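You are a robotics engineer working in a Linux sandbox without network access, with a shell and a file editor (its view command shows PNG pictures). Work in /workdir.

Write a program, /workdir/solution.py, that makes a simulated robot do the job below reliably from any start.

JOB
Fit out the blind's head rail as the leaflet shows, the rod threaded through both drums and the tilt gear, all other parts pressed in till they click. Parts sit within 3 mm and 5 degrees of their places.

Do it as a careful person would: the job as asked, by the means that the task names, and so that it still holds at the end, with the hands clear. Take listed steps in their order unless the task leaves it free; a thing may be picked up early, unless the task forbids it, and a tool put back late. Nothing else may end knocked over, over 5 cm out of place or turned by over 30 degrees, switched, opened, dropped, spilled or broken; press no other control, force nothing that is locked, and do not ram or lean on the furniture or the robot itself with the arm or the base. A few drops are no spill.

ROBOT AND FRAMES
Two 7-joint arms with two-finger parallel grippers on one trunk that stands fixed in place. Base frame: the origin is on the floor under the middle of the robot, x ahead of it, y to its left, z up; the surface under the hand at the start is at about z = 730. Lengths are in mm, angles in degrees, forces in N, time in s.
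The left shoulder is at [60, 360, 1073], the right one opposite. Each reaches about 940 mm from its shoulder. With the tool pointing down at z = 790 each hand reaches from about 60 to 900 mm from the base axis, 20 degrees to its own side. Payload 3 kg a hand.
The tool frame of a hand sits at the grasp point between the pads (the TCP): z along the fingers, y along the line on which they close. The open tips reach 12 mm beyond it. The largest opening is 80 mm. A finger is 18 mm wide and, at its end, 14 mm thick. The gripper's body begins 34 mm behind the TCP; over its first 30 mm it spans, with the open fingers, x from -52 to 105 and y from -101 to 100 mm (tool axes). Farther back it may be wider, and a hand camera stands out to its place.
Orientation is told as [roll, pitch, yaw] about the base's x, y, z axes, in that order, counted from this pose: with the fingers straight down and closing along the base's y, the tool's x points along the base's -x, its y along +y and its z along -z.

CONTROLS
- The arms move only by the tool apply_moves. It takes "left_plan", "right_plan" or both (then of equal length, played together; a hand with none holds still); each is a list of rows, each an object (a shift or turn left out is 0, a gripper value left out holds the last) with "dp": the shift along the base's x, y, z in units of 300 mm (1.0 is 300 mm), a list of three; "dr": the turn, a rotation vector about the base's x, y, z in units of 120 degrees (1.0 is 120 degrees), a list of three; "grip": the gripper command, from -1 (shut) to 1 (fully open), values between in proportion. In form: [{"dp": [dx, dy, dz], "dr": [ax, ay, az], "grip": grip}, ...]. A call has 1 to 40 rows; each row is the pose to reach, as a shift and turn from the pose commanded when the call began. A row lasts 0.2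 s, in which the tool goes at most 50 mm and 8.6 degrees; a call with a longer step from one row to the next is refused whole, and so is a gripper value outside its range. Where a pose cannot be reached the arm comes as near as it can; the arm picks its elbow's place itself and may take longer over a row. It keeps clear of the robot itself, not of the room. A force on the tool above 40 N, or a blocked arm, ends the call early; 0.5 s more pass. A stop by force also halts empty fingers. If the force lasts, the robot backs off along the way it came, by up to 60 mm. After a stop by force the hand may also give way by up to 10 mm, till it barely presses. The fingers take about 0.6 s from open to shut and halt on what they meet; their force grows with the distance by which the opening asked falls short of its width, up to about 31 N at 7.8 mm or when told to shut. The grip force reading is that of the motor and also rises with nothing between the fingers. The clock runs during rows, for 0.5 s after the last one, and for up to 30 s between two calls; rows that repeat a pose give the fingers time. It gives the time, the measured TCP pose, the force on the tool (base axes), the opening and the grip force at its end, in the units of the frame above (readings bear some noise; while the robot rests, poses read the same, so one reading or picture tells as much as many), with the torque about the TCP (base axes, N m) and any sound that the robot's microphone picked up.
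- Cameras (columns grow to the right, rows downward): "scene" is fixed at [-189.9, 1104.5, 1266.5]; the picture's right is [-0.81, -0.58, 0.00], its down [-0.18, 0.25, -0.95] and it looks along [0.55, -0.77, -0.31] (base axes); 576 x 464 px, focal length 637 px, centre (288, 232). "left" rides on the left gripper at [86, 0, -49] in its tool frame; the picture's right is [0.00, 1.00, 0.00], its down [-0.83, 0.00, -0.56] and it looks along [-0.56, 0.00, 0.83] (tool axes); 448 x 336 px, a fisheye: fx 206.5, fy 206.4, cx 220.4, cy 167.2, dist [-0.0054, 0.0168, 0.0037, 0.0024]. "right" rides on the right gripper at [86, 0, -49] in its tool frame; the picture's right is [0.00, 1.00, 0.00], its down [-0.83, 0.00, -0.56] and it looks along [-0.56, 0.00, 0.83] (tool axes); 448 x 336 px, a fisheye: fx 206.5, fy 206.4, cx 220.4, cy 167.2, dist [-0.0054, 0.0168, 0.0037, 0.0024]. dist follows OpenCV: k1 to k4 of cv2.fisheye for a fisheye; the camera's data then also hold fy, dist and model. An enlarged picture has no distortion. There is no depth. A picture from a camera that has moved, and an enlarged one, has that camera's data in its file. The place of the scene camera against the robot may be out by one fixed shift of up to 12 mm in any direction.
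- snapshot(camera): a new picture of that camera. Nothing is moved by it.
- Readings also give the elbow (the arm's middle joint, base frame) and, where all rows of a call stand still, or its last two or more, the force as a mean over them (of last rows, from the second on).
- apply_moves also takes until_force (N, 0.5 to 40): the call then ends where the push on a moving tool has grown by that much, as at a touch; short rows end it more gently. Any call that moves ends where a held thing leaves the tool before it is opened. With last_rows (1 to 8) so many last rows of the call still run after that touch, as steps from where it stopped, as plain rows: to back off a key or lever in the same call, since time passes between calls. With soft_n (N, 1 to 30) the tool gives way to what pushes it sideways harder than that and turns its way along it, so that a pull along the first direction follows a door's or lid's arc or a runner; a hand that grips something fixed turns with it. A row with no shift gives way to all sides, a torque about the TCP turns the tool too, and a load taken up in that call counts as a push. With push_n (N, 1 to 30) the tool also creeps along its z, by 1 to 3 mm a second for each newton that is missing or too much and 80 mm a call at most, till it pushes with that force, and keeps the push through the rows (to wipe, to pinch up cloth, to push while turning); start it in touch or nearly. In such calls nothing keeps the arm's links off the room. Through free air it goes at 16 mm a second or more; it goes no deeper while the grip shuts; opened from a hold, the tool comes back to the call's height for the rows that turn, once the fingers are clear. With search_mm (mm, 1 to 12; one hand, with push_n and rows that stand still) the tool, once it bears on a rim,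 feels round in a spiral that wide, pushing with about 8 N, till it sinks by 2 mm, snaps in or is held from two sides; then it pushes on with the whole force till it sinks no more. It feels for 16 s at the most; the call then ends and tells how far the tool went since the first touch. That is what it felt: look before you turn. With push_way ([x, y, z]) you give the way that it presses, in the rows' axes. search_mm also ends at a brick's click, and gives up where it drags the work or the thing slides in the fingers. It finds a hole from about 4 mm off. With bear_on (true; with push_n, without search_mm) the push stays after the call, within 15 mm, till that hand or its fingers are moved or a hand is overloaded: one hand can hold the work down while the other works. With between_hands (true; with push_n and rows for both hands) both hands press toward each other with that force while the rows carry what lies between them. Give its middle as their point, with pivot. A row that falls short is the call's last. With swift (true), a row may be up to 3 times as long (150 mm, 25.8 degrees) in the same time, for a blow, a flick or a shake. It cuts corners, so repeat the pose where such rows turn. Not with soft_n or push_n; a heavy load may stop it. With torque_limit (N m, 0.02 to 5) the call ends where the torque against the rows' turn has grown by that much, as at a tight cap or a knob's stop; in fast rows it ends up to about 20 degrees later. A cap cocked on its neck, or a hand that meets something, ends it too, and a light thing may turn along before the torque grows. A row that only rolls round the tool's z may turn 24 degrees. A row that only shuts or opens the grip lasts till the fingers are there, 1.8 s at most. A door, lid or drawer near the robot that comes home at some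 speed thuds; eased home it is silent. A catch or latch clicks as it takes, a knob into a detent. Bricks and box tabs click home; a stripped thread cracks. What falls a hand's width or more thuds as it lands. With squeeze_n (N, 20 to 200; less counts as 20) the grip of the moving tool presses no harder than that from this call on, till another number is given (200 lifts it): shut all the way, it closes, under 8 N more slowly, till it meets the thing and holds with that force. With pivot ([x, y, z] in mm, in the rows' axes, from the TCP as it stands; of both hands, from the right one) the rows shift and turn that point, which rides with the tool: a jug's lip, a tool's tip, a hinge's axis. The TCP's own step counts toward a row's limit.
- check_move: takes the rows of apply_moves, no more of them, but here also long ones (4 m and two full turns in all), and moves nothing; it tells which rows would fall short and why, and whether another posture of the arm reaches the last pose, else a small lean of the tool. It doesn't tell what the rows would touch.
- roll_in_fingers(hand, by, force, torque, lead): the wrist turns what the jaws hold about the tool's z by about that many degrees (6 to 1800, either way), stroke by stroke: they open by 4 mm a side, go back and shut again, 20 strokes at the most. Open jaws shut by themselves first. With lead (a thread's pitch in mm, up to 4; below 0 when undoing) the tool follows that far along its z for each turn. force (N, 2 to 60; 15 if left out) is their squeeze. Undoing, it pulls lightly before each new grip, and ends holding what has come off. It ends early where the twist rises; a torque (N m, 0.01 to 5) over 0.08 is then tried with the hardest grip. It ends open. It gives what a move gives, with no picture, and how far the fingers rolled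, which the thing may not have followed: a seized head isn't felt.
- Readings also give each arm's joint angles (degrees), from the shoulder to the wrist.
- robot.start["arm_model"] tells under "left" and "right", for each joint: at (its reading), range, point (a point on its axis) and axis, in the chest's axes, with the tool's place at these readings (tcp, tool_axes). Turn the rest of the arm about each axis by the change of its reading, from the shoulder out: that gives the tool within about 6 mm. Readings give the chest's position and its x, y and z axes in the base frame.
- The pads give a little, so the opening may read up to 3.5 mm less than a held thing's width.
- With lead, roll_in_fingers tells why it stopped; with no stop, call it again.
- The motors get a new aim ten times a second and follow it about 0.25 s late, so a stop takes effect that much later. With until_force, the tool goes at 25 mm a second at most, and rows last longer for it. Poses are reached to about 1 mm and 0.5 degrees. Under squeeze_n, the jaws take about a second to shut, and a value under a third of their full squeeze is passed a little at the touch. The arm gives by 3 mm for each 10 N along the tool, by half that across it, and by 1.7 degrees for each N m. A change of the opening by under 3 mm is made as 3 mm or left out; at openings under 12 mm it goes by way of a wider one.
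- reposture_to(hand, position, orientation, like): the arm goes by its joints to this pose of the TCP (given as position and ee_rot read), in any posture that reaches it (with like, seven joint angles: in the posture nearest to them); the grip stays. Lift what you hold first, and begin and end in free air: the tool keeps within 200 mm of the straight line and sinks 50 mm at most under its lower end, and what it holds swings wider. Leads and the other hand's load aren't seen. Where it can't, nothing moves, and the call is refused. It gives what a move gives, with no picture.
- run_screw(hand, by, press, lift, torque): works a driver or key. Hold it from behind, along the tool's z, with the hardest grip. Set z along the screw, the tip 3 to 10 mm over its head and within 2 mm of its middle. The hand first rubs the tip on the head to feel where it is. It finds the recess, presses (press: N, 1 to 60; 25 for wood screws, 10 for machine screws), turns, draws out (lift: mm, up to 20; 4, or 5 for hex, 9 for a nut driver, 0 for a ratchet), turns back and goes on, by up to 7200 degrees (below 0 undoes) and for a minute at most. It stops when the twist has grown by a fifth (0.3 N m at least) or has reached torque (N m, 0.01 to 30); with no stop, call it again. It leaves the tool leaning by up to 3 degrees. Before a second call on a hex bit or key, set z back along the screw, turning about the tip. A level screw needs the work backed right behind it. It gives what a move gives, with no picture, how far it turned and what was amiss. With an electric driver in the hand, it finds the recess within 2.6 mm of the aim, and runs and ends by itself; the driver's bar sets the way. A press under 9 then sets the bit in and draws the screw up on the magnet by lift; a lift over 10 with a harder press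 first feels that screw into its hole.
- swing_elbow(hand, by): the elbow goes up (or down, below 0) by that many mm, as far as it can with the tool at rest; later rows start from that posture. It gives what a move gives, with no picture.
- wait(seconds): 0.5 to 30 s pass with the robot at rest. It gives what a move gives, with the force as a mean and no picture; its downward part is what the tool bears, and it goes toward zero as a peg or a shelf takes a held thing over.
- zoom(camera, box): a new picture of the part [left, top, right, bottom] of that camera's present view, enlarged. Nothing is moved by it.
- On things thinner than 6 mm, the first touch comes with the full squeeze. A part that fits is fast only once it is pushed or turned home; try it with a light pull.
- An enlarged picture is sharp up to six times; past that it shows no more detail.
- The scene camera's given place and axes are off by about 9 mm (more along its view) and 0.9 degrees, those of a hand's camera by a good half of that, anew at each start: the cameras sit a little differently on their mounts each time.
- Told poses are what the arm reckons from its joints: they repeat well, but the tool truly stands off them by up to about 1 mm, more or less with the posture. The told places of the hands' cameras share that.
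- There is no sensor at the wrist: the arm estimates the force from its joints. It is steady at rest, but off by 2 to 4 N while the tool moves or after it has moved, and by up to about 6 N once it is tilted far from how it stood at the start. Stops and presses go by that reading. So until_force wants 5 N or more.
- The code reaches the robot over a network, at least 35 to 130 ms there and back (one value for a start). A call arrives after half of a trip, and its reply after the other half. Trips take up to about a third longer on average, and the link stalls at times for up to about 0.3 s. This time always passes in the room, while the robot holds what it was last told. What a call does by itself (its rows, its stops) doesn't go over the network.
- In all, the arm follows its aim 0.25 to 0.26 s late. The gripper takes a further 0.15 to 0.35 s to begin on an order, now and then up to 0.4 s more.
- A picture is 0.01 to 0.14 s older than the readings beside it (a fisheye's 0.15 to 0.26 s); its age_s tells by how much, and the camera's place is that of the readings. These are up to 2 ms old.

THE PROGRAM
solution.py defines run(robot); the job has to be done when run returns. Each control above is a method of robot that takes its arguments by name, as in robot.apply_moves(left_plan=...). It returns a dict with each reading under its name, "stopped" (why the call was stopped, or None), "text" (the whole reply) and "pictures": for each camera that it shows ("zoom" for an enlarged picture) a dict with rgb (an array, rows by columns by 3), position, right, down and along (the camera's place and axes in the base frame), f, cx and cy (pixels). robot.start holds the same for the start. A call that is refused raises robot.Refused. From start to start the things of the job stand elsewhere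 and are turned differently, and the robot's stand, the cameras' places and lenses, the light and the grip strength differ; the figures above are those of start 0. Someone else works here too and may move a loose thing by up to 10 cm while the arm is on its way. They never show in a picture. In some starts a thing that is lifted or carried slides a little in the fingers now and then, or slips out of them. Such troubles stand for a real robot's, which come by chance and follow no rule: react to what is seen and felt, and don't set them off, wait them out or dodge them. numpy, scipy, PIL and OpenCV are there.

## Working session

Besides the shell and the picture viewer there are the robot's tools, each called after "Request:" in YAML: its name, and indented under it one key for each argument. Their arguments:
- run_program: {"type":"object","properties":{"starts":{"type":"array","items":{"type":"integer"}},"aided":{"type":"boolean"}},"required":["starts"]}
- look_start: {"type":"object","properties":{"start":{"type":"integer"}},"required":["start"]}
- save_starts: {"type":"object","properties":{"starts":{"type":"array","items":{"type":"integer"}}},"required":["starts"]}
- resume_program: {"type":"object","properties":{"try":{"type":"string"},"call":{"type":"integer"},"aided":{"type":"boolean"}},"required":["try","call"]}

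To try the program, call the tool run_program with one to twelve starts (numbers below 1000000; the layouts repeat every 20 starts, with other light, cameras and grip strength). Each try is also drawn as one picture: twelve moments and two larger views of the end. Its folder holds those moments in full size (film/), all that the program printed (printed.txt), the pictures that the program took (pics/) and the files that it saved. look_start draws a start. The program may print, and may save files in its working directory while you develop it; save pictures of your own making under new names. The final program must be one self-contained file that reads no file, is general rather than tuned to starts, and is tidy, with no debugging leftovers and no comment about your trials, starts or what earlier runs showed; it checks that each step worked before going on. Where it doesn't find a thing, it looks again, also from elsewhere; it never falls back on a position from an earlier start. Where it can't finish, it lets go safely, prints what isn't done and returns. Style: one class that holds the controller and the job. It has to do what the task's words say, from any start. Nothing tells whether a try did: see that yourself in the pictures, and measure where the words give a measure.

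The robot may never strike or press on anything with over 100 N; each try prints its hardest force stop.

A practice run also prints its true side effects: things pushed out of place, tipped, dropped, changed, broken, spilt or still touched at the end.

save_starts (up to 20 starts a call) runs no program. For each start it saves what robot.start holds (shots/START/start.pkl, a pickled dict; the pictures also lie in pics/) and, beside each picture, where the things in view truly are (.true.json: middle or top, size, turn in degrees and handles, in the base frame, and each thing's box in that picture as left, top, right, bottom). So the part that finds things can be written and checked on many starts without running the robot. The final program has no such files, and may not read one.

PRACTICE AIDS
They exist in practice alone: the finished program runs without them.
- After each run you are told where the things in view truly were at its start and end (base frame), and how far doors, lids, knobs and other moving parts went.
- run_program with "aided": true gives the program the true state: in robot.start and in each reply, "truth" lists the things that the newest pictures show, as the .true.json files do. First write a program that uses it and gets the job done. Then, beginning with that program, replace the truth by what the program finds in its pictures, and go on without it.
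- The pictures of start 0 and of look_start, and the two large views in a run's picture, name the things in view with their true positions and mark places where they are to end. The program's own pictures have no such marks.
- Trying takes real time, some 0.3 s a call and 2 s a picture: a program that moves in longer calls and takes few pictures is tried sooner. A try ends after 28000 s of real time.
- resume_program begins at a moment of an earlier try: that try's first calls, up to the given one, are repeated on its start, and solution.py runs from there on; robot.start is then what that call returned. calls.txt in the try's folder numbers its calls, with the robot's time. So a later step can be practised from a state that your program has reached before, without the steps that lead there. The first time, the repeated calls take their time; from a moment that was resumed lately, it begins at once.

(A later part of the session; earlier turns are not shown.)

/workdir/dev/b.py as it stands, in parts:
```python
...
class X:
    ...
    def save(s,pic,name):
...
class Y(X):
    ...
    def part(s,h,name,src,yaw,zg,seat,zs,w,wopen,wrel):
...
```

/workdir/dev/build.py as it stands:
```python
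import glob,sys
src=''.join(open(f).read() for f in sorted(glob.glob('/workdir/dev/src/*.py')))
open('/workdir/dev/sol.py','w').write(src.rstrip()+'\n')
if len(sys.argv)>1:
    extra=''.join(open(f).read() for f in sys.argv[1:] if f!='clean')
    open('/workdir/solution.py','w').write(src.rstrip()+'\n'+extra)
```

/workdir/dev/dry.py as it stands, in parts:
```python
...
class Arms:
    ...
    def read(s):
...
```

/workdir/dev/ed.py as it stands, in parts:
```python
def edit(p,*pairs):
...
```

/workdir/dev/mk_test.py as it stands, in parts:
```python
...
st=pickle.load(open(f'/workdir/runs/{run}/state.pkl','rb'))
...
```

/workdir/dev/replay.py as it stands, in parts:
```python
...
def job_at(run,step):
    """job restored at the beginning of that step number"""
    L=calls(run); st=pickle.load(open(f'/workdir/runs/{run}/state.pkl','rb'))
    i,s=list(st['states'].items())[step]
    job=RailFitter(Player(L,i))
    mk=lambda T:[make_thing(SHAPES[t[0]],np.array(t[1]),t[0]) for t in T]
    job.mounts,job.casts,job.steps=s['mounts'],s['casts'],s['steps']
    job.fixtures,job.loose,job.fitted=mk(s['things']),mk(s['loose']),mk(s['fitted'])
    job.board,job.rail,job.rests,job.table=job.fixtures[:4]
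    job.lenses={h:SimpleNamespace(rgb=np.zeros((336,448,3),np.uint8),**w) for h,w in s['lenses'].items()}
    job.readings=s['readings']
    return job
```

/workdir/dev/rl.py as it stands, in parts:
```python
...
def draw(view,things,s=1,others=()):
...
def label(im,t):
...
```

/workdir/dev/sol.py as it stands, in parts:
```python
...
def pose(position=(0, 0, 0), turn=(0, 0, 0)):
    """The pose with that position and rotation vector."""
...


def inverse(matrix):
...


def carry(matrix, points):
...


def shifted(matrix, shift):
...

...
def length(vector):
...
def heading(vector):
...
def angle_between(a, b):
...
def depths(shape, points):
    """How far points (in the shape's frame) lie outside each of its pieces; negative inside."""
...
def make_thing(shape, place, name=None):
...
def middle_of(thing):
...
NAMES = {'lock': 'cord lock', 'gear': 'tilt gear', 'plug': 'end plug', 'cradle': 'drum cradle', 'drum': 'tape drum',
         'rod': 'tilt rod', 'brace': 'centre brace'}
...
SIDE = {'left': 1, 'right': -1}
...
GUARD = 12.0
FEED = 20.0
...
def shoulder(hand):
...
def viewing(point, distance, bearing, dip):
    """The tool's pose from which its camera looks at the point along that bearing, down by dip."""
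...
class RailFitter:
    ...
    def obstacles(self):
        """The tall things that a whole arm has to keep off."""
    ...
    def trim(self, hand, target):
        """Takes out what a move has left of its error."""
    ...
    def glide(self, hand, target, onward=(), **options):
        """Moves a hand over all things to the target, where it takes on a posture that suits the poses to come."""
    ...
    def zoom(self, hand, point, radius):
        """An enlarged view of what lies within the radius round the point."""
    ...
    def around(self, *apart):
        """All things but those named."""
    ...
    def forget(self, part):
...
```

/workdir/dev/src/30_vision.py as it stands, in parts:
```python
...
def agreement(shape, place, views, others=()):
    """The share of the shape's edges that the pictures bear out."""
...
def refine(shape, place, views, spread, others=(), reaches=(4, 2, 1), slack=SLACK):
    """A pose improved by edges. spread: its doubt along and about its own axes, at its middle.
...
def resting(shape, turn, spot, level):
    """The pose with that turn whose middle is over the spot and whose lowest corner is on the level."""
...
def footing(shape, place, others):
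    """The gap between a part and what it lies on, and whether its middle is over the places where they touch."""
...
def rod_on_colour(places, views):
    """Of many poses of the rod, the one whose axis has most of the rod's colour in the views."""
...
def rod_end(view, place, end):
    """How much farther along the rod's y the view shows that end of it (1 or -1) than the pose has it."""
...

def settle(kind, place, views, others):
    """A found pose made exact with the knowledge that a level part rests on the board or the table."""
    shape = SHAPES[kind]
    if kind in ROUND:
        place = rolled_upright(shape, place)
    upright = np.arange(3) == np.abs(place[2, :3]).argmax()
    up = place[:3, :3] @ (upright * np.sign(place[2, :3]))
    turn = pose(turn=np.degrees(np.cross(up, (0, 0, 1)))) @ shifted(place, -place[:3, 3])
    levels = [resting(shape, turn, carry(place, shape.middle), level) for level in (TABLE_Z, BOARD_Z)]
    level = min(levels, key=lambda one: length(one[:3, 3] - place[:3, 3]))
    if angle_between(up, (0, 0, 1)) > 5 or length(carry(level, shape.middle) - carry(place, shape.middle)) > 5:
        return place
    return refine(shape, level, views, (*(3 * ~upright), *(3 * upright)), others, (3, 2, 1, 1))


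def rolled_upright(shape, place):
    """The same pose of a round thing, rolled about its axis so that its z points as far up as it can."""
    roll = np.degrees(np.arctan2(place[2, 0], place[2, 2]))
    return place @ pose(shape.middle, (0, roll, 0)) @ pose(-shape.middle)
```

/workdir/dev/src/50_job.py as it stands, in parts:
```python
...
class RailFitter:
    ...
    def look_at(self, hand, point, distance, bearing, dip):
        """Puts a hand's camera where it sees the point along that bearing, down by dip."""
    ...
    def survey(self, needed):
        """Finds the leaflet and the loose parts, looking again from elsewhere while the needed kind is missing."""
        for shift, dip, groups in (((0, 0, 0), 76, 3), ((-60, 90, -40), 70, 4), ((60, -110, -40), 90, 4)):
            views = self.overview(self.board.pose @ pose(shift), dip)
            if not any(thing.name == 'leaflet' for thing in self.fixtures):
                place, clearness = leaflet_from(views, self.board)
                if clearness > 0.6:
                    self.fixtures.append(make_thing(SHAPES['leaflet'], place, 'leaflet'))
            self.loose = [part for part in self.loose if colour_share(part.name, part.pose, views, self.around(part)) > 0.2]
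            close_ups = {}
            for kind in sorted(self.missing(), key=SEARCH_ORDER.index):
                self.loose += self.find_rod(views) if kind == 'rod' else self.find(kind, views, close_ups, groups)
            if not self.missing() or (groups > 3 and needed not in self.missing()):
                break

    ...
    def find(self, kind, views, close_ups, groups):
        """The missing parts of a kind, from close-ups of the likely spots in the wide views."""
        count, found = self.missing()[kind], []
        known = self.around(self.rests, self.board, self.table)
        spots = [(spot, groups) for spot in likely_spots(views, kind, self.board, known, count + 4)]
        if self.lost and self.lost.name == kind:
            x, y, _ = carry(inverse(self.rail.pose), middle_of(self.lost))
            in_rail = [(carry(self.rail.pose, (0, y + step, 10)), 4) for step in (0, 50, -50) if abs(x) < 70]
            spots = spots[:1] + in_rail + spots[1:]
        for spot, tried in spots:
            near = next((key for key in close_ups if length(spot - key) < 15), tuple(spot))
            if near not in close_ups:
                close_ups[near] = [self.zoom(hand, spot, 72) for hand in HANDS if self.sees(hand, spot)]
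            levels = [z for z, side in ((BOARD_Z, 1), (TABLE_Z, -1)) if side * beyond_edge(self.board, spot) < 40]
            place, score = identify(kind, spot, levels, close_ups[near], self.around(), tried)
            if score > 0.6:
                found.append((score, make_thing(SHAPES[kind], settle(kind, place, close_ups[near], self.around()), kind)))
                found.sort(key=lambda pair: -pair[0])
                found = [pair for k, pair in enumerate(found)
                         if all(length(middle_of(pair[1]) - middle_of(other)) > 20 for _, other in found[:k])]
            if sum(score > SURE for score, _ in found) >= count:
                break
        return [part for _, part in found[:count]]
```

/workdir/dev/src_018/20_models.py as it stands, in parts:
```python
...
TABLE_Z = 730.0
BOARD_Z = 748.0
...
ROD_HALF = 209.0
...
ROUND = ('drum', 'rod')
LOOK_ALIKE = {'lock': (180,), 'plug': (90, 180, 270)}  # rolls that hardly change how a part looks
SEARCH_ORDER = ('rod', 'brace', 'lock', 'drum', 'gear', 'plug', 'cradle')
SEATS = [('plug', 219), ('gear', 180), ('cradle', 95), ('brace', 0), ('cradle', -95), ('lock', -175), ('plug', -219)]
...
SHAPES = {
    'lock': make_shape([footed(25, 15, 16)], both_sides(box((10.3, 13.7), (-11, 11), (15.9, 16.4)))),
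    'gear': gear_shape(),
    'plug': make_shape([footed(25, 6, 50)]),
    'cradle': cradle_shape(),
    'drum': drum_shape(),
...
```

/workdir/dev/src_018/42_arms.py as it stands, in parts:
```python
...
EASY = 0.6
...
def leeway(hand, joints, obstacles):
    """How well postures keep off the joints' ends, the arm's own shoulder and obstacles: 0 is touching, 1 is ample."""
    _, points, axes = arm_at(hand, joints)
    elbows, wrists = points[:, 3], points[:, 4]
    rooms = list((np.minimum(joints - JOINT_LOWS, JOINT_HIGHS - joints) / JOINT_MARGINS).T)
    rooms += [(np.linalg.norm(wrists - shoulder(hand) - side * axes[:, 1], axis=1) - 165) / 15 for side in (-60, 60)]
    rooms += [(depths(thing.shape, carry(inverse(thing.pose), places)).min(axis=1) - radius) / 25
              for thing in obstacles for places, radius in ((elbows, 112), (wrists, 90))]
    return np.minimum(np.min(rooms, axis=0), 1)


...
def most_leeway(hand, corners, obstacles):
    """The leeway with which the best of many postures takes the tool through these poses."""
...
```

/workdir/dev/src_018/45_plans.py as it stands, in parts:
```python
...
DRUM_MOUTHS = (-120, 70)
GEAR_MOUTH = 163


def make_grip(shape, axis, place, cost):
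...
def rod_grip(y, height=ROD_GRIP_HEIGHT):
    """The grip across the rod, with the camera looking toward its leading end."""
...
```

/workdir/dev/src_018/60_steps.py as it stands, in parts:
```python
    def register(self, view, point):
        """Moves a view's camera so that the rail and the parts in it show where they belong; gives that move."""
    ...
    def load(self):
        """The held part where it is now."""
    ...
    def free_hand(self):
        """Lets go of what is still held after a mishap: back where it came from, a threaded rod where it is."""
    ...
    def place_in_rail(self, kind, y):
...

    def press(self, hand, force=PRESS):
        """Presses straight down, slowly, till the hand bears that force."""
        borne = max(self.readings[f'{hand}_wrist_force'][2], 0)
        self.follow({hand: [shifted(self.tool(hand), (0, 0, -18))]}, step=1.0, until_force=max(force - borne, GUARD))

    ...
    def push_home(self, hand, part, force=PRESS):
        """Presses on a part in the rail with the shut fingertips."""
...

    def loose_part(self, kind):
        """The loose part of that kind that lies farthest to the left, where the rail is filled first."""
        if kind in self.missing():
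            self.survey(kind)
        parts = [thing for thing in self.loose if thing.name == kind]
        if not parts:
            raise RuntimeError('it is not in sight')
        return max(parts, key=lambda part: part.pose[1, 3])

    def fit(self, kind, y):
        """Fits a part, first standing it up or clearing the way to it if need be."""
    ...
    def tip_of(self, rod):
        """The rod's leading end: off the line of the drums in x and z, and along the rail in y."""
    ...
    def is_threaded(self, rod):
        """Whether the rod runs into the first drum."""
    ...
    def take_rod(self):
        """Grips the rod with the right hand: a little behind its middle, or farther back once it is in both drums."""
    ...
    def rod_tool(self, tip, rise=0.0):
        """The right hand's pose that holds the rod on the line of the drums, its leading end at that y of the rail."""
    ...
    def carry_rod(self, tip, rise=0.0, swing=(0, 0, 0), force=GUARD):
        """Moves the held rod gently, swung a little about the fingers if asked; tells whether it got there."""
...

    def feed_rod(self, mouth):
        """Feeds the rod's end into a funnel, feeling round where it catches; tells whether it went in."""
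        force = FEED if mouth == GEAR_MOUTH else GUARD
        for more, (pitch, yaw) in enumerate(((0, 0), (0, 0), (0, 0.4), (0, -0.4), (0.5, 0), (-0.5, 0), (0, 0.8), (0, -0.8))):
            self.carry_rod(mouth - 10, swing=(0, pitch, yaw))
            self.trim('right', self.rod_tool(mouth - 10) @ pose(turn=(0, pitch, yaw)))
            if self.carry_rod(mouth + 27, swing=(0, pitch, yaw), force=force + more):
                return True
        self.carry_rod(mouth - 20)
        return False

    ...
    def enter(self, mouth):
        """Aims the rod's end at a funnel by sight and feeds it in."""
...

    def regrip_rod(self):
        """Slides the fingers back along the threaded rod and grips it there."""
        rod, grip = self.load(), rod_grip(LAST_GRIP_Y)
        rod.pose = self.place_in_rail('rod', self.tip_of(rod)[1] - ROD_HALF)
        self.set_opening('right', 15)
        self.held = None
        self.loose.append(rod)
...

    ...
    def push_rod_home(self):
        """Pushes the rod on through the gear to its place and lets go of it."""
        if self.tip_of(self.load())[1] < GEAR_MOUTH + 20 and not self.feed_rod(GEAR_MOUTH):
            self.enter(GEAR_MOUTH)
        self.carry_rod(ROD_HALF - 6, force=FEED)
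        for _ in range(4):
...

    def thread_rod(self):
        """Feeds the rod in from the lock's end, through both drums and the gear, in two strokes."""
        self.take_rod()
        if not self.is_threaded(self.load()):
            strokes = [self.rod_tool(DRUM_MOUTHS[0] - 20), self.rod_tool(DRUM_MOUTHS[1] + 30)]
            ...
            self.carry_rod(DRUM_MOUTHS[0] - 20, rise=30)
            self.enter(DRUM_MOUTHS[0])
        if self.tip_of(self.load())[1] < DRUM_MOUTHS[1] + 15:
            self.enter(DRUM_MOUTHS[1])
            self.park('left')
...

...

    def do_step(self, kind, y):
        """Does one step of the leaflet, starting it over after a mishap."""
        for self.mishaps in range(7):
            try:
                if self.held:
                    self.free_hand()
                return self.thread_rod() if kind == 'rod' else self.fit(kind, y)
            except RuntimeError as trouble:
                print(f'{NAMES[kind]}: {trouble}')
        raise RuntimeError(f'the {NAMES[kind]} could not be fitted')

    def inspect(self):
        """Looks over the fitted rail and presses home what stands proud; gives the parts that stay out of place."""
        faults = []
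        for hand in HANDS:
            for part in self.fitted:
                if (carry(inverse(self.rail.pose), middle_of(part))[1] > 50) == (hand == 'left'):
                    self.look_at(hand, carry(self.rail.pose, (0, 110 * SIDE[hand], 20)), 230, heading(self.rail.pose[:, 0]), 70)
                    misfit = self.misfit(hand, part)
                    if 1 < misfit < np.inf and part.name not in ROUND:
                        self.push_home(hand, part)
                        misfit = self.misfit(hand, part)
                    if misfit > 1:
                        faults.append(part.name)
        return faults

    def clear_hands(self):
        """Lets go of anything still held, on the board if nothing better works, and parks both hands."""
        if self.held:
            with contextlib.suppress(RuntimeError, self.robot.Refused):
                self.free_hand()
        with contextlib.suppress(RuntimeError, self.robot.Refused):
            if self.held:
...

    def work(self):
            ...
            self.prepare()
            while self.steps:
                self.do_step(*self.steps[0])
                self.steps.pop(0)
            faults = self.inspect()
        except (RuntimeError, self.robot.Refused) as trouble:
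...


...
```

```bash
cd /workdir/dev && python3 - <<'E'
from ed import edit
edit('20_models.py',("SEARCH_ORDER = ('rod', 'brace', 'lock', 'drum', 'gear', 'plug', 'cradle')","SEARCH_ORDER = ('rod', 'brace', 'lock', 'drum', 'cradle', 'gear', 'plug')"))
edit('30_vision.py',
(('def settle(','def rolled_upright'),'''def settle(kind, place, views, others):
    """A found pose made exact by laying the part flat on the board or the table, if the views allow that."""
    shape = SHAPES[kind]
    if kind in ROUND:
        place = rolled_upright(shape, place)
    upright = np.arange(3) == np.abs(place[2, :3]).argmax()
    up = place[:3, :3] @ (upright * np.sign(place[2, :3]))
    tilt, axis = angle_between(up, (0, 0, 1)), np.cross(up, (0, 0, 1))
    turn = pose(turn=axis * tilt / max(length(axis), 1e-9)) @ shifted(place, -place[:3, 3])
    levels = [resting(shape, turn, carry(place, shape.middle), level) for level in (TABLE_Z, BOARD_Z)]
    level = min(levels, key=lambda one: abs(carry(one, shape.middle)[2] - carry(place, shape.middle)[2]))
    off = length(carry(level, shape.middle) - carry(place, shape.middle))
    if tilt > 20 or off > 12:
        return place
    level = refine(shape, level, views, (*(3 * ~upright), *(3 * upright)), others, (5, 3, 2, 1, 1)[2 * (off < 3):])
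    gap, steady = footing(shape, level, others)
    fits = agreement(shape, level, views, others) > agreement(shape, place, views, others) - 0.12
    return level if max(tilt, off) < 5 or (fits and steady and gap > -2) else place


'''))
edit('42_arms.py',
('''    rooms += [(depths(thing.shape''','''    rooms.append((np.linalg.norm(wrists - shoulder(hand) * (1, -1, 1), axis=1) - 290) / 25)
    rooms += [(depths(thing.shape'''),
("the arm's own shoulder and obstacles","both shoulders and obstacles"))
edit('60_steps.py',
(('    def feed_rod(','    def regrip_rod'),'''    def feed_rod(self, mouth, swing, force):
        """Feeds the rod's end into a funnel and draws it back if it catches; tells whether it went in."""
        self.carry_rod(mouth - 10, swing=swing)
        self.trim('right', self.rod_tool(mouth - 10) @ pose(turn=swing))
        if self.carry_rod(mouth + 27, swing=swing, force=force):
            return True
        self.carry_rod(mouth - 20)
        return False

    def watch_rod(self, tip):
        """Puts the left camera where it sees that y of the rail from the side, well away from the right arm."""
        place = self.place_in_rail('rod', tip)
        beyond, before = (viewing(carry(place, (x, 150, 205)), 0, heading(place[:, 0]), dip) for x, dip in ((150, 95), (-150, 80)))
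        self.glide('left', beyond if most_leeway('left', [beyond], self.obstacles()) > EASY else before, opening=0)

    def sight_rod(self):
        """Measures the held rod against the rail, from behind and from the side; gives its end's distance from the line."""
        rod, tool = self.load(), self.tool('right')
        points = {'right': carry(tool, (-25, 0, 20)), 'left': carry(rod.pose, (0, ROD_HALF - 30, 0))}
        views = [self.zoom(hand, point, 85) for hand, point in points.items()]
        moves = [self.register(view, point) for view, point in zip(views, points.values())]
        between_pads = inverse(rod_grip(*inverse(self.held.pose)[1:3, 3]).pose)
        places = [moves[0] @ tool @ pose(turn=(0, pivot, 0)) @ between_pads for pivot in np.arange(-15, 15.1, 0.25)]
        place = rod_on_colour(places, views[1:])
        place = place @ pose((0, rod_end(views[1], place, 1), 0))
        place = refine(rod.shape, place, views[1:], (0, 2, 1, 1, 0, 0), self.around(), (3, 2, 1))
        place = refine(rod.shape, place, views, (0.2, 2, 1, 1, 0, 0.1), self.around(), (1.5, 1, 1), slack=0.2)
        if min(agreement(rod.shape, place, [view], self.around()) for view in views) < 0.35:
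            raise RuntimeError('it does not show where it is held')
        self.held.pose = inverse(tool) @ place
        return length(self.tip_of(self.load())[::2])

    def enter_drum(self, mouth):
        """Aims the rod's end at a drum by sight and feeds it in, aiming anew each time that it catches."""
        self.watch_rod(mouth - 20)
        for swing in SWINGS[:6]:
            for _ in range(3):
                self.carry_rod(mouth - 20)
                off = self.sight_rod()
                if off > 12 and mouth > DRUM_MOUTHS[0]:
                    raise RuntimeError('it has gone past the first drum instead of through it')
                if off < 1.5:
                    break
            if self.feed_rod(mouth, swing, GUARD):
                return
        raise RuntimeError('its end does not go into the drum')

'''),
('''        if self.tip_of(self.load())[1] < GEAR_MOUTH + 20 and not self.feed_rod(GEAR_MOUTH):
            self.enter(GEAR_MOUTH)
''','''        if self.tip_of(self.load())[1] < GEAR_MOUTH + 20:
            if not any(self.feed_rod(GEAR_MOUTH, swing, FEED + more) for more, swing in enumerate(SWINGS)):
                raise RuntimeError('its end does not go into the gear')
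'''),
("self.enter(DRUM_MOUTHS[0])","self.enter_drum(DRUM_MOUTHS[0])"),("self.enter(DRUM_MOUTHS[1])","self.enter_drum(DRUM_MOUTHS[1])"))
edit('45_plans.py',("GEAR_MOUTH = 163\n","GEAR_MOUTH = 163\nSWINGS = [(0, 0, 0), (0, 0, 0), (0, 0, 0.4), (0, 0, -0.4), (0, 0.5, 0), (0, -0.5, 0), (0, 0, 0.8), (0, 0, -0.8)]\n"))
E
sed -i 's/        sight(); rec.say(\(.*\))$/        off = sight(); rec.say(\1); return off/' rec.py; grep -n "off = sight" rec.py
python3 build.py; cat > t19.py <<'E'
"""New sight_rod on the recorded views of old runs."""
from rl import *
import re,glob
from replay import Player
for pat in sys.argv[1:]:
  for d in sorted(glob.glob(f'/workdir/runs/{pat}*')):
    run=d.split('/')[-1]; T=open(d+'/log.txt').read().split('\n')
    S=[(int(m.group(1)),eval(m.group(2)),eval(m.group(3)),eval(m.group(4))) for l in T for m in [re.match(r'\[(\d+)\] sight_rod tip (\[.*?\]) held <(\[.*?\]) (\[.*?\])>',l)] if m]
    if not S: continue
    from replay import job_at
    job=job_at(run,7); L=job.robot.L; rod=[t for t in job.loose if t.name=='rod'][0]; job.forget(rod)
    prev=-99
    for n,tip,hp,hr in S:
        job.readings=[o for nm,k,o in L[:n] if nm in('apply_moves','reposture_to') and 'refused' not in o][-1]; job.robot.i=n-2
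        if n-prev>30 or tip[2]>38: job.held=SimpleNamespace(hand='right',part=rod,pose=inverse(rod_grip(-27).pose),width=6.5)
        prev=n
        try: job.sight_rod()
        except RuntimeError as e: print(e)
        h=inverse(job.held.pose)
        pitch=np.degrees(np.arcsin(job.held.pose[2,1])); yaw=np.degrees(np.arcsin(job.held.pose[1,1]))
        print(run[-7:],n,'old',np.round(tip,1),'new',job.tip_of(job.load()).round(1),'held',h[:3,3].round(1),f'p{pitch:.2f} y{yaw:.2f}',flush=True)
E
export OMP_NUM_THREADS=1 OPENBLAS_NUM_THREADS=1; python3 t19.py 018 017_start25 014_start13
```

```text
start43 166 old [  -1.5 -142.7   43.2] new [  -1.7 -142.3   43. ] held [  0.3 -24.6   9.7] p-0.31 y0.06
start43 171 old [ 1.90e+00 -1.39e+02 -1.00e-01] new [   2.1 -138.6    0.2] held [  0.2 -25.8   9.7] p-0.37 y-0.04
start43 174 old [  -0.6 -140.2   -2.2] new [  -0.3 -139.8   -1.9] held [  0.5 -24.9   9.6] p-0.30 y-0.04
start43 177 old [  -0.5 -139.5    1.1] new [-1.000e-01 -1.391e+02  1.600e+00] held [  0.5 -25.7   9.5] p-0.36 y-0.05
start43 186 old [ 1.9 49.2  1.4] new [ 2.4 50.3  2.1] held [  0.1 -26.1   9.2] p-0.50 y-0.09
start43 189 old [ 0.3 49.8 -0.6] new [ 0.5 50.4 -0.3] held [ -0.1 -25.2   9.4] p-0.39 y-0.01
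start44 192 old [   1.7 -144.7   41.4] new [   1.3 -144.5   40.9] held [ -0.1 -23.    9.2] p0.57 y-0.08
start44 197 old [   0.4 -138.7   -1.2] new [ 1.000e-01 -1.393e+02 -1.800e+00] held [ -1.1 -23.5   8.3] p0.90 y0.02
start44 206 old [-1.1 50.1  0.9] new [-2.2 49.4 -0.6] held [ -0.9 -23.4  10. ] p0.52 y0.13
start46 179 old [   1.3 -142.8   42.1] new [   1.1 -142.8   41.9] held [ -1.2 -24.9   8.6] p0.25 y0.10
start46 184 old [  -3.3 -138.9    1.4] new [  -0.4 -140.5   -0.6] held [ -1.1 -24.5   7.7] p0.57 y0.01
start46 187 old [  -0.6 -143.8   -6.8] new [   2.6 -142.2   -2.3] held [ -0.9 -23.3   8.5] p0.53 y0.01
start46 190 old [   1.8 -140.4    0.6] new [   4.8 -138.2    4.9] held [ -0.9 -24.    8.5] p0.43 y0.02
start46 219 old [ 4.8 -8.1 29.3] new [ 6.4 -6.1 31.4] held [ -1.5 -18.2   8.3] p-5.86 y0.20
start46 222 old [ 6.4 14.3 34.7] new [ 7.1 14.8 35.6] held [ -1.4 -18.1   8.2] p-8.84 y0.15
start46 225 old [ 7.1 24.4 36.8] new [ 8.1 24.9 37.9] held [ -1.6 -19.2   8.4] p-11.20 y0.14
start46 258 old [   1.3 -144.3   40.4] new [   1.3 -143.9   40.2] held [ -0.9 -23.4   9.9] p0.36 y0.04
start46 263 old [  -3.2 -139.7   -5.1] new [  -0.3 -140.4   -1.2] held [ -0.9 -23.   10. ] p0.53 y0.02
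start46 266 old [   1.2 -142.7   -0.6] new [   4.  -141.4    3.4] held [ -0.8 -22.5  10.6] p0.30 y0.01
start46 295 old [ 6.1  1.  30.4] new [ 7.9  3.6 32.7] held [ -1.7 -19.   10.1] p-6.28 y0.11
it does not show where it is held
start46 327 old [   0.7 -145.2   43.4] new [   0.  -140.4   44. ] held [  0. -27.   7.] p-0.00 y0.00
it does not show where it is held
start46 332 old [   1.1 -138.1    0.7] new [  -0.2 -134.7    0.5] held [  0. -27.   7.] p-0.00 y0.00
start46 341 old [ 0.2 50.4 -0.6] new [-0.6 49.  -1.7] held [ -1.4 -23.    8.3] p0.09 y0.15
start50 179 old [-1.000e-01 -1.553e+02  4.590e+01] new [ 1.000e-01 -1.552e+02  4.570e+01] held [ -0.7 -11.9   7.7] p-0.24 y0.14
start50 184 old [   0.5 -150.    -0.8] new [   0.4 -150.    -0.8] held [-0.4 -2.   7. ] p-0.25 y0.12
start50 193 old [ 0.5 58.7 -1. ] new [ 0.6 58.7 -0.9] held [  0.5 -11.6   7.3] p-0.06 y0.07
start51 175 old [  -0.7 -142.1   39.7] new [  -0.7 -141.7   39.7] held [  1.4 -25.    8.6] p0.88 y-0.09
start51 180 old [  -0.6 -140.1   -0.8] new [  -0.7 -139.2   -0.9] held [  1.5 -25.3   8.7] p1.08 y-0.04
start51 189 old [ 0.6 49.4 -2.1] new [ 0.4 50.2 -2.3] held [  1.3 -24.2  10.4] p0.87 y-0.24
start51 192 old [-0.1 52.2  2.8] new [-0.2 52.4  2.6] held [  0.9 -26.2  10.1] p0.51 y-0.39
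start51 195 old [ 0.  49.6 -1.6] new [-0.5 48.9 -2.2] held [  1.1 -24.7  10.6] p0.79 y-0.23
start25 174 old [   1.8 -140.4   44.4] new [   2.2 -139.5   44.8] held [ -1.9 -27.8   6.3] p0.11 y0.07
start25 179 old [ 2.60e+00 -1.38e+02 -1.00e-01] new [   2.  -139.4   -1. ] held [ -1.5 -27.6   7.6] p0.05 y-0.01
start25 182 old [  -1.8 -139.3   -1.1] new [  -2.1 -141.8   -1.6] held [ -1.6 -27.2   8.1] p0.07 y0.07
start25 185 old [   1.3 -139.6    0.4] new [   1.  -142.1    0. ] held [ -1.7 -28.    7.4] p0.16 y0.02
start25 194 old [-0.8 46.7  2.5] new [-2.4 44.6  0.3] held [ -0.9 -25.5   8.7] p-0.09 y0.11
start25 197 old [-0.6 50.   1.3] new [-1.7 48.6 -0.3] held [ -1.  -26.2   8.4] p-0.22 y0.08
start13 186 old [  -0.9 -143.2   42.7] new [  -0.7 -142.8   42.8] held [  0.3 -24.8   9. ] p0.37 y0.13
start13 191 old [  -0.7 -139.3   -1.8] new [  -0.6 -138.8   -1.6] held [  1.  -25.7   9.4] p0.34 y-0.00
start13 194 old [   1.8 -141.    -0. ] new [   1.7 -140.2   -0.2] held [  0.7 -24.8   9.2] p0.47 y0.00
start13 197 old [  -1.2 -138.4    1.8] new [  -1.  -137.9    2.1] held [  0.9 -25.7   9.8] p0.15 y-0.02
start13 206 old [ 1.  49.6 -0.8] new [ 1.5 50.2 -0.1] held [  0.8 -25.6   9.9] p0.09 y0.04
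```

```bash
cd /workdir/dev && cat > t20.py <<'E'
from replay import *
import PIL.Image as I, sol
run=sys.argv[1]; ims=[]
job=job_at(run,7); L=job.robot.L; rod=[t for t in job.loose if t.name=='rod'][0]; job.forget(rod)
ag=sol.agreement
def ag2(shape,place,views,others=()):
    a=ag(shape,place,views,others); print(round(a,2), (inverse(place)@job.tool('right'))[:3,3].round(1))
    ims.append(label(draw(views[0],[make_thing(shape,place)],2),f'{a:.2f}')); return 1
sol.agreement=ag2
for n in map(int,sys.argv[2:]):
    job.readings=[o for nm,k,o in L[:n] if nm in('apply_moves','reposture_to') and 'refused' not in o][-1]; job.robot.i=n-2
    job.held=SimpleNamespace(hand='right',part=rod,pose=inverse(rod_grip(-27).pose),width=6.5)
    job.sight_rod(); print(job.tip_of(job.load()).round(1))
I.fromarray(np.vstack([np.hstack(ims[k:k+2]) for k in range(0,len(ims),2)])).save('out/b.png')
E
python3 t20.py 018_start46 332
```

```text
0.3 [ -0.9 -22.9   6.9]
0.69 [ -0.9 -22.9   6.9]
[ 8.000e-01 -1.388e+02 -1.000e-01]
```

View /workdir/dev/out/b.png

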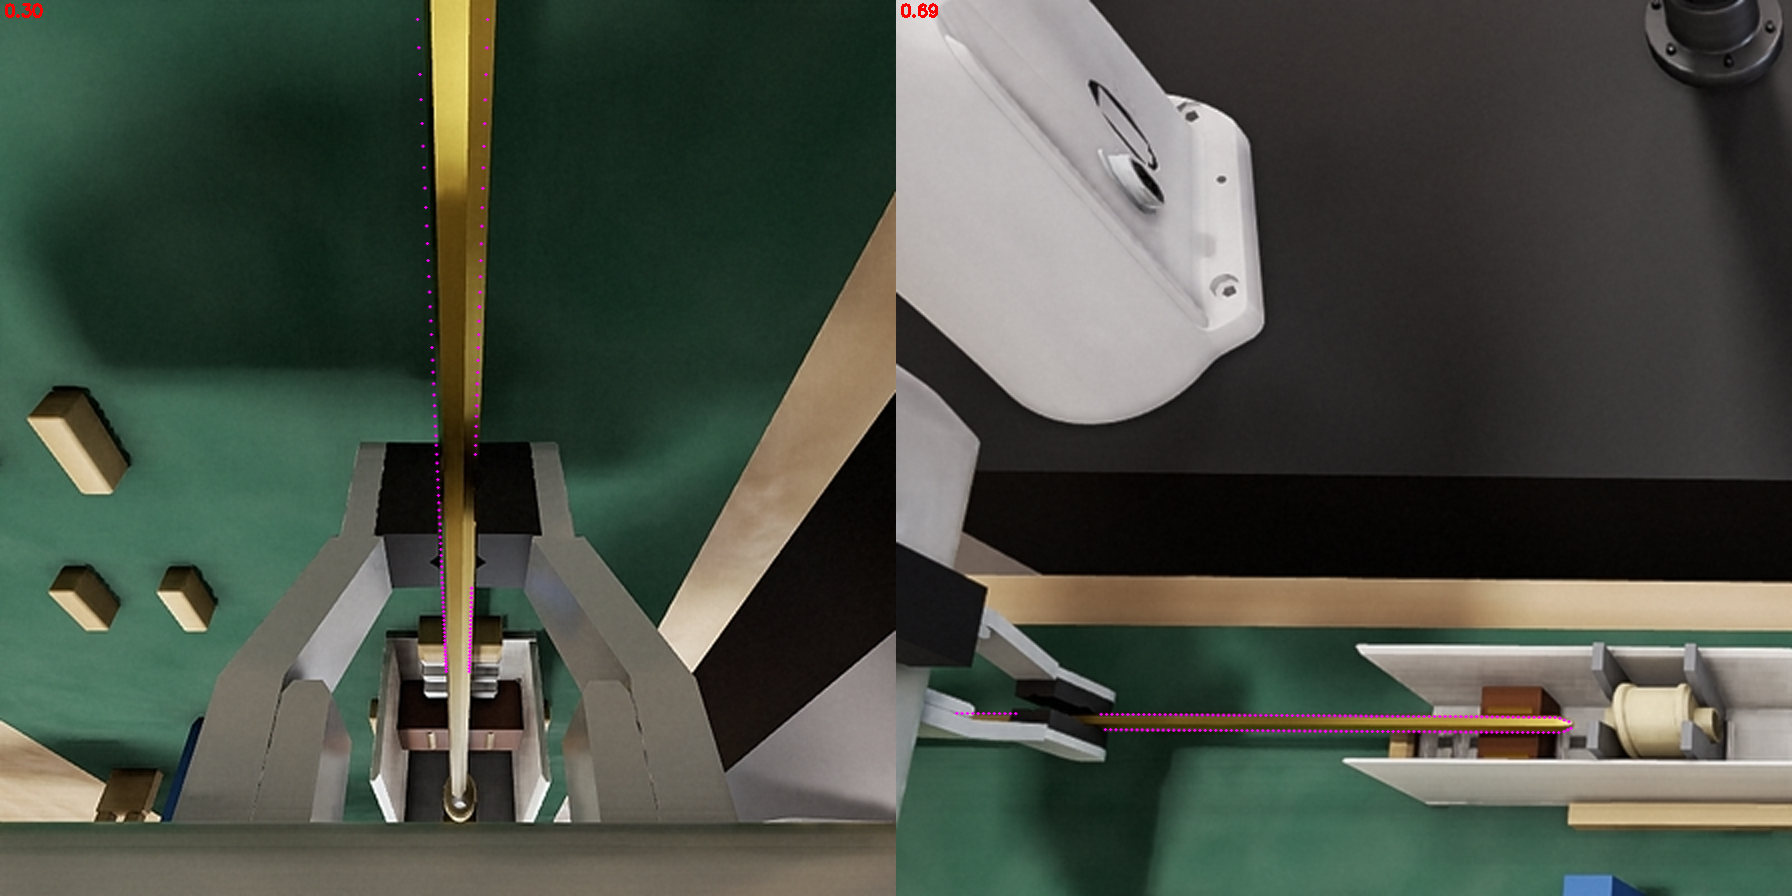

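```bash
cd /workdir/dev && python3 - <<'E'
from ed import edit
edit('60_steps.py',
("        if min(agreement(rod.shape, place, [view], self.around()) for view in views) < 0.35:","        if agreement(rod.shape, place, views[1:], self.around()) < 0.3:"),
('''        self.take_rod()
        if not self.is_threaded''','''        if self.mishaps and not self.is_threaded(self.loose_part('rod')):
            self.check_drums()
        self.take_rod()
        if not self.is_threaded'''),
('''    def thread_rod(self):''','''    def check_drums(self):
        """Makes sure that both drums still lie in their cradles; one that doesn't has to be fitted anew."""
        for drum in [part for part in self.fitted if part.name == 'drum']:
            if not self.is_home(drum, may_press=True):
                self.fitted = [part for part in self.fitted if part is not drum]
                self.lost = drum
                self.steps.insert(0, ('drum', round(self.along_rail(drum))))
                raise RuntimeError('a drum has come out of its cradle')

    def thread_rod(self):'''),
('''    def press(self, hand''','''    def along_rail(self, thing):
        return carry(inverse(self.rail.pose), middle_of(thing))[1]

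    def press(self, hand'''),
('''    def loose_part(self''','''    def is_home(self, part, may_press):
        """Looks at a fitted part, pressing it home if it stands proud and that is allowed; tells whether it is in place."""
        hand = 'left' if self.along_rail(part) > 50 else 'right'
        self.look_at(hand, carry(self.rail.pose, (0, 110 * SIDE[hand], 20)), 230, heading(self.rail.pose[:, 0]), 70)
        misfit = self.misfit(hand, part)
        if 1 < misfit < np.inf and may_press:
            self.push_home(hand, part)
            misfit = self.misfit(hand, part)
        return misfit <= 1

    def loose_part(self'''),
(('    def do_step(','    def clear_hands'),'''    def do_step(self, kind, y):
        """Does one step of the leaflet. After mishaps it first frees the hand, and finds the part anew."""
        if self.held:
            self.free_hand()
        if kind == 'rod':
            self.thread_rod()
            return
        if self.mishaps > 1:
            self.loose = [part for part in self.loose if part.name != kind]
        self.fit(kind, y)

    def do_steps(self):
        """Takes the steps in their order, starting one over after a mishap."""
        failures = Counter()
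        while self.steps:
            kind, y = step = self.steps[0]
            self.mishaps = failures[step]
            if self.mishaps > 6:
                raise RuntimeError(f'the {NAMES[kind]} could not be fitted')
            try:
                self.do_step(kind, y)
                self.steps.remove(step)
            except RuntimeError as trouble:
                print(f'{NAMES[kind]}: {trouble}')
                failures[step] += 1

    def inspect(self):
        """Looks over the fitted rail from left to right; gives the kinds of the parts that are out of place."""
        parts = sorted(self.fitted, key=self.along_rail, reverse=True)
        return [part.name for part in parts if not self.is_home(part, may_press=part.name not in ROUND)]

'''),
('''            while self.steps:
                self.do_step(*self.steps[0])
                self.steps.pop(0)
''','''            self.do_steps()
'''))
edit('50_job.py',
('''        for shift, dip, groups in (((0, 0, 0), 76, 3), ((-60, 90, -40), 70, 4), ((60, -110, -40), 90, 4)):
''','''        stations = [((0, 0, 0), 76, 3), ((-60, 90, -40), 70, 4), ((60, -110, -40), 90, 4)]
        first = self.mishaps // 2 % 3
        for shift, dip, groups in stations[first:] + stations[:first]:
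'''),
("            if score > 0.6:\n                found.append","            if score > (0.68 if groups < 4 else 0.6):\n                found.append"))
E
python3 - <<'E'
import re
s=open('/workdir/dev/replay.py').read()
s=s.replace("    i,s=list(st['states'].items())[step]\n","    i,s=next((i,s) for i,s in st['states'].items() if len(s['steps'])==10-step)\n")
open('/workdir/dev/replay.py','w').write(s)
E
grep -n "states" mk_test.py; python3 build.py; W=230 bash lg.sh 018_start43 84 93 't[0-9]|hand|misfit'; W=230 bash lg.sh 018_start46 53 62 't[0-9]|hand|misfit'; W=200 bash lg.sh 018_start51 61 76 'PRINT|FOUND gear|best_fit|identify'
```

```text
5:i,s=list(st['states'].items())[k]
[84] t188.6 L n8 p[390.1,366.5,869.2] r[-0.1,0.1,-89.9] F[1.3,0.0,-1.3] o49.2 
[85] in hand plug moved by <[0.1,0.1,-2.7] [-1.3,-0.0,-0.3]>
[86] t190.2 L n2 p[390.6,365.2,859.5] r[0.2,1.2,-90.0] F[0.6,0.0,-1.6] o49.2 
[87] t191.2 L n2 p[390.5,365.2,859.5] r[0.1,1.2,-90.0] F[0.6,0.0,-1.6] o49.2 
[88] t192.1 L n2 p[389.5,365.0,859.5] r[0.0,1.7,-89.5] F[0.7,-0.8,-2.6] o49.2 
[89] t195.2 L n3 p[390.0,365.1,810.2] r[-0.4,1.0,-89.5] F[-1.0,-1.0,-0.6] o49.2 uf12 stopped in row 3 (left hand): force changed by as much as was asked; the commanded pose now lies on the row's 
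[90] t199.6 L n20 p[390.2,365.1,802.8] r[-0.3,1.1,-89.5] F[-1.7,-1.1,3.5] o49.2 uf29 ['heard: snap'] stopped in row 19 (left hand): force changed by as much as was asked; the commanded pose now lies on the row's
[91] t200.8 L n2 p[390.0,365.2,802.4] r[-0.3,1.1,-89.5] F[-0.3,-1.4,0.1] o57.4 
[92] t202.6 L n6 p[390.3,364.2,857.1] r[-0.3,1.1,-89.5] F[0.5,1.5,-2.2] o57.4 
[93] misfit -> 1.19 0.2s
[93] choose -> {hand=left grip={pose=<[-6.0,0.0,24.0] [180.0,-0.0,0.0]> width=46.00 cost=0.00} opening=60.00} 0.1s
[53] t122.1 R n4 p[340.6,-77.7,839.5] r[-0.1,0.1,0.1] F[1.7,0.3,-0.4] o29.2 
[54] in hand lock moved by <[-1.5,-0.2,0.5] [-0.0,-0.1,0.3]>
[55] t123.4 R n2 p[342.0,-78.9,826.8] r[0.3,0.4,-0.4] F[1.5,0.0,0.2] o29.2 
[56] t124.4 R n2 p[342.9,-78.2,826.7] r[-0.2,0.1,-0.4] F[2.2,0.0,0.4] o29.2 
[57] t125.4 R n2 p[341.9,-78.0,826.7] r[0.0,-0.1,-0.1] F[1.8,0.6,-0.3] o29.2 
[58] t128.3 R n3 p[342.6,-77.9,776.0] r[0.0,-0.1,-0.1] F[1.2,-0.2,-1.5] o29.2 uf12 stopped in row 3 (right hand): force changed by as much as was asked; the commanded pose now lies on the row's
[59] t131.8 R n20 p[342.2,-78.4,772.4] r[-0.1,-0.1,-0.1] F[0.7,-0.7,1.8] o29.2 uf29 ['heard: snap'] stopped in row 15 (right hand): force changed by as much as was asked; the commanded pose now lies on the row'
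[60] t133.0 R n2 p[342.2,-78.4,772.3] r[-0.1,-0.1,-0.1] F[1.5,-0.1,0.0] o37.3 
[61] t134.8 R n6 p[342.2,-77.5,829.7] r[-0.1,-0.1,-0.1] F[-0.3,-1.3,-1.2] o37.3 
[62] misfit -> 0.21 0.3s
[62] choose -> {hand=left grip={pose=<[0.0,0.0,41.0] [180.0,-0.0,0.0]> width=34.00 cost=0.00} opening=48.00} 0.2s
[61] best_fit -> (<[390.2,22.2,750.2] [0.1,-2.7,-0.2]>,0.71) 0.1s
[64] best_fit -> (<[669.3,366.4,730.5] [0.9,1.3,127.9]>,0.16) 0.1s
[64] PRINT tilt gear: it is no longer where it was found
[69] best_fit -> (<[242.1,-89.6,729.7] [-0.1,3.6,2.8]>,0.55) 0.3s
[69] best_fit -> (<[232.3,-90.0,772.9] [-2.1,89.9,2.1]>,0.56) 0.5s
[69] best_fit -> (<[256.1,-54.9,740.6] [34.9,-0.3,-174.2]>,0.65) 0.9s
[69] identify gear [268.1,-79.05,758.0] -> (<[256.1,-54.9,740.6] [34.9,-0.3,-174.2]>,0.65) 3.1s
[71] best_fit -> (<[715.2,310.0,728.9] [0.3,0.7,127.0]>,0.94) 1.0s
[71] identify gear [713.1,315.95,758.0] -> (<[715.2,310.0,728.9] [0.3,0.7,127.0]>,0.94) 1.4s
[71] FOUND gear [714.94,309.95,755.0] [0.0,0.0,127.05] 0
[74] best_fit -> (<[715.4,310.3,729.5] [-0.2,-0.1,126.7]>,0.93) 0.1s
```

```bash
cd /workdir && python3 dev/build.py dev/rec.py dev/run_job.py && python3 -c "import ast;ast.parse(open('solution.py').read())" && cd dev && timeout 500 python3 dry.py 9 10 2>&1 | tail -5
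```

```text
    ~~~~~~~~~~~~~~~^^^^^^^^^^^^^^^^
  File "/workdir/dev/sol.py", line 1745, in enter_drum
    if off > 12 and mouth > DRUM_MOUTHS[0]:
       ^^^^^^^^
TypeError: '>' not supported between instances of 'NoneType' and 'int'
```

```bash
cd /workdir/dev && grep -n "sight_rod\|do_step\|inspect\|misfit" dry.py; cat dry2.sh
```

```text
51:    def misfit(s,h,p): return 0
52:    def sight_rod(s): pass
62:    def do_step(s,k,y):
63:        s.robot.tag=f'{k}{y}'; super().do_step(k,y)
64:    def inspect(s): s.robot.tag='inspect'; return super().inspect()
export OMP_NUM_THREADS=1 OPENBLAS_NUM_THREADS=1; cd /workdir
(python3 dev/dry.py $1 0 1 2 3 4 5 6 7 8 9 > dev/out/d1.txt 2>&1 & python3 dev/dry.py $1 10 11 12 13 14 15 16 17 18 19 > dev/out/d2.txt 2>&1; wait); cat dev/out/d1.txt dev/out/d2.txt | sed -e 's/, /,/g' -e 's/\.0//g' | cut -c1-${W:-330}
```

```bash
cd /workdir/dev && sed -i 's/    def sight_rod(s): pass/    def sight_rod(s): return 0/' dry.py && W=200 timeout 570 bash dry2.sh rand1
```

```text
0 [420,67] 27s leaps 19 big 0 sink 2 MOVE lock; MOVE plug 
1 [470,17] 12s leaps 4 big 0 sink 0  
2 [420,-83] 14s leaps 29 big 0 sink 13  
3 [470,17] 13s leaps 3 big 0 sink 0  
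4 [470,-83] 248s leaps 8 big 0 sink 9 MOVE gear; MOVE gear; MOVE gear; MOVE gear; MOVE gear; tilt gear: it could not be stood up; MOVE gear; MOVE gear; MOVE gear; MOVE gear; MOVE gear; tilt gear: it c
5 [420,17] 15s leaps 20 big 0 sink 12  
6 [420,-33] 13s leaps 14 big 0 sink 13  
7 [520,-133] 22s leaps 0 big 0 sink 0 MOVE gear; MOVE gear 
8 [470,-83] 14s leaps 0 big 0 sink 0  
9 [420,-33] 15s leaps 15 big 0 sink 13  
10 [570,-83] 12s leaps 0 big 0 sink 0  
11 [470,67] 15s leaps 2 big 0 sink 7  
12 [420,-33] 17s leaps 14 big 0 sink 13  
13 [420,17] 22s leaps 21 big 0 sink 12 MOVE lock; gearl(0,47)w34+10/l12,12/s0.3,0.3 
14 [470,-33] 13s leaps 3 big 0 sink 0  
15 [470,-33] 13s leaps 3 big 0 sink 0  
16 [470,17] 17s leaps 4 big 0 sink 0 MOVE cradle; cradlel(-14,36)w46+14/l12,12/s0.4,0.6 
17 [420,-33] 16s leaps 14 big 0 sink 13  
18 [420,67] 15s leaps 20 big 0 sink 13  
19 [570,17] 12s leaps 0 big 0 sink 0  
```

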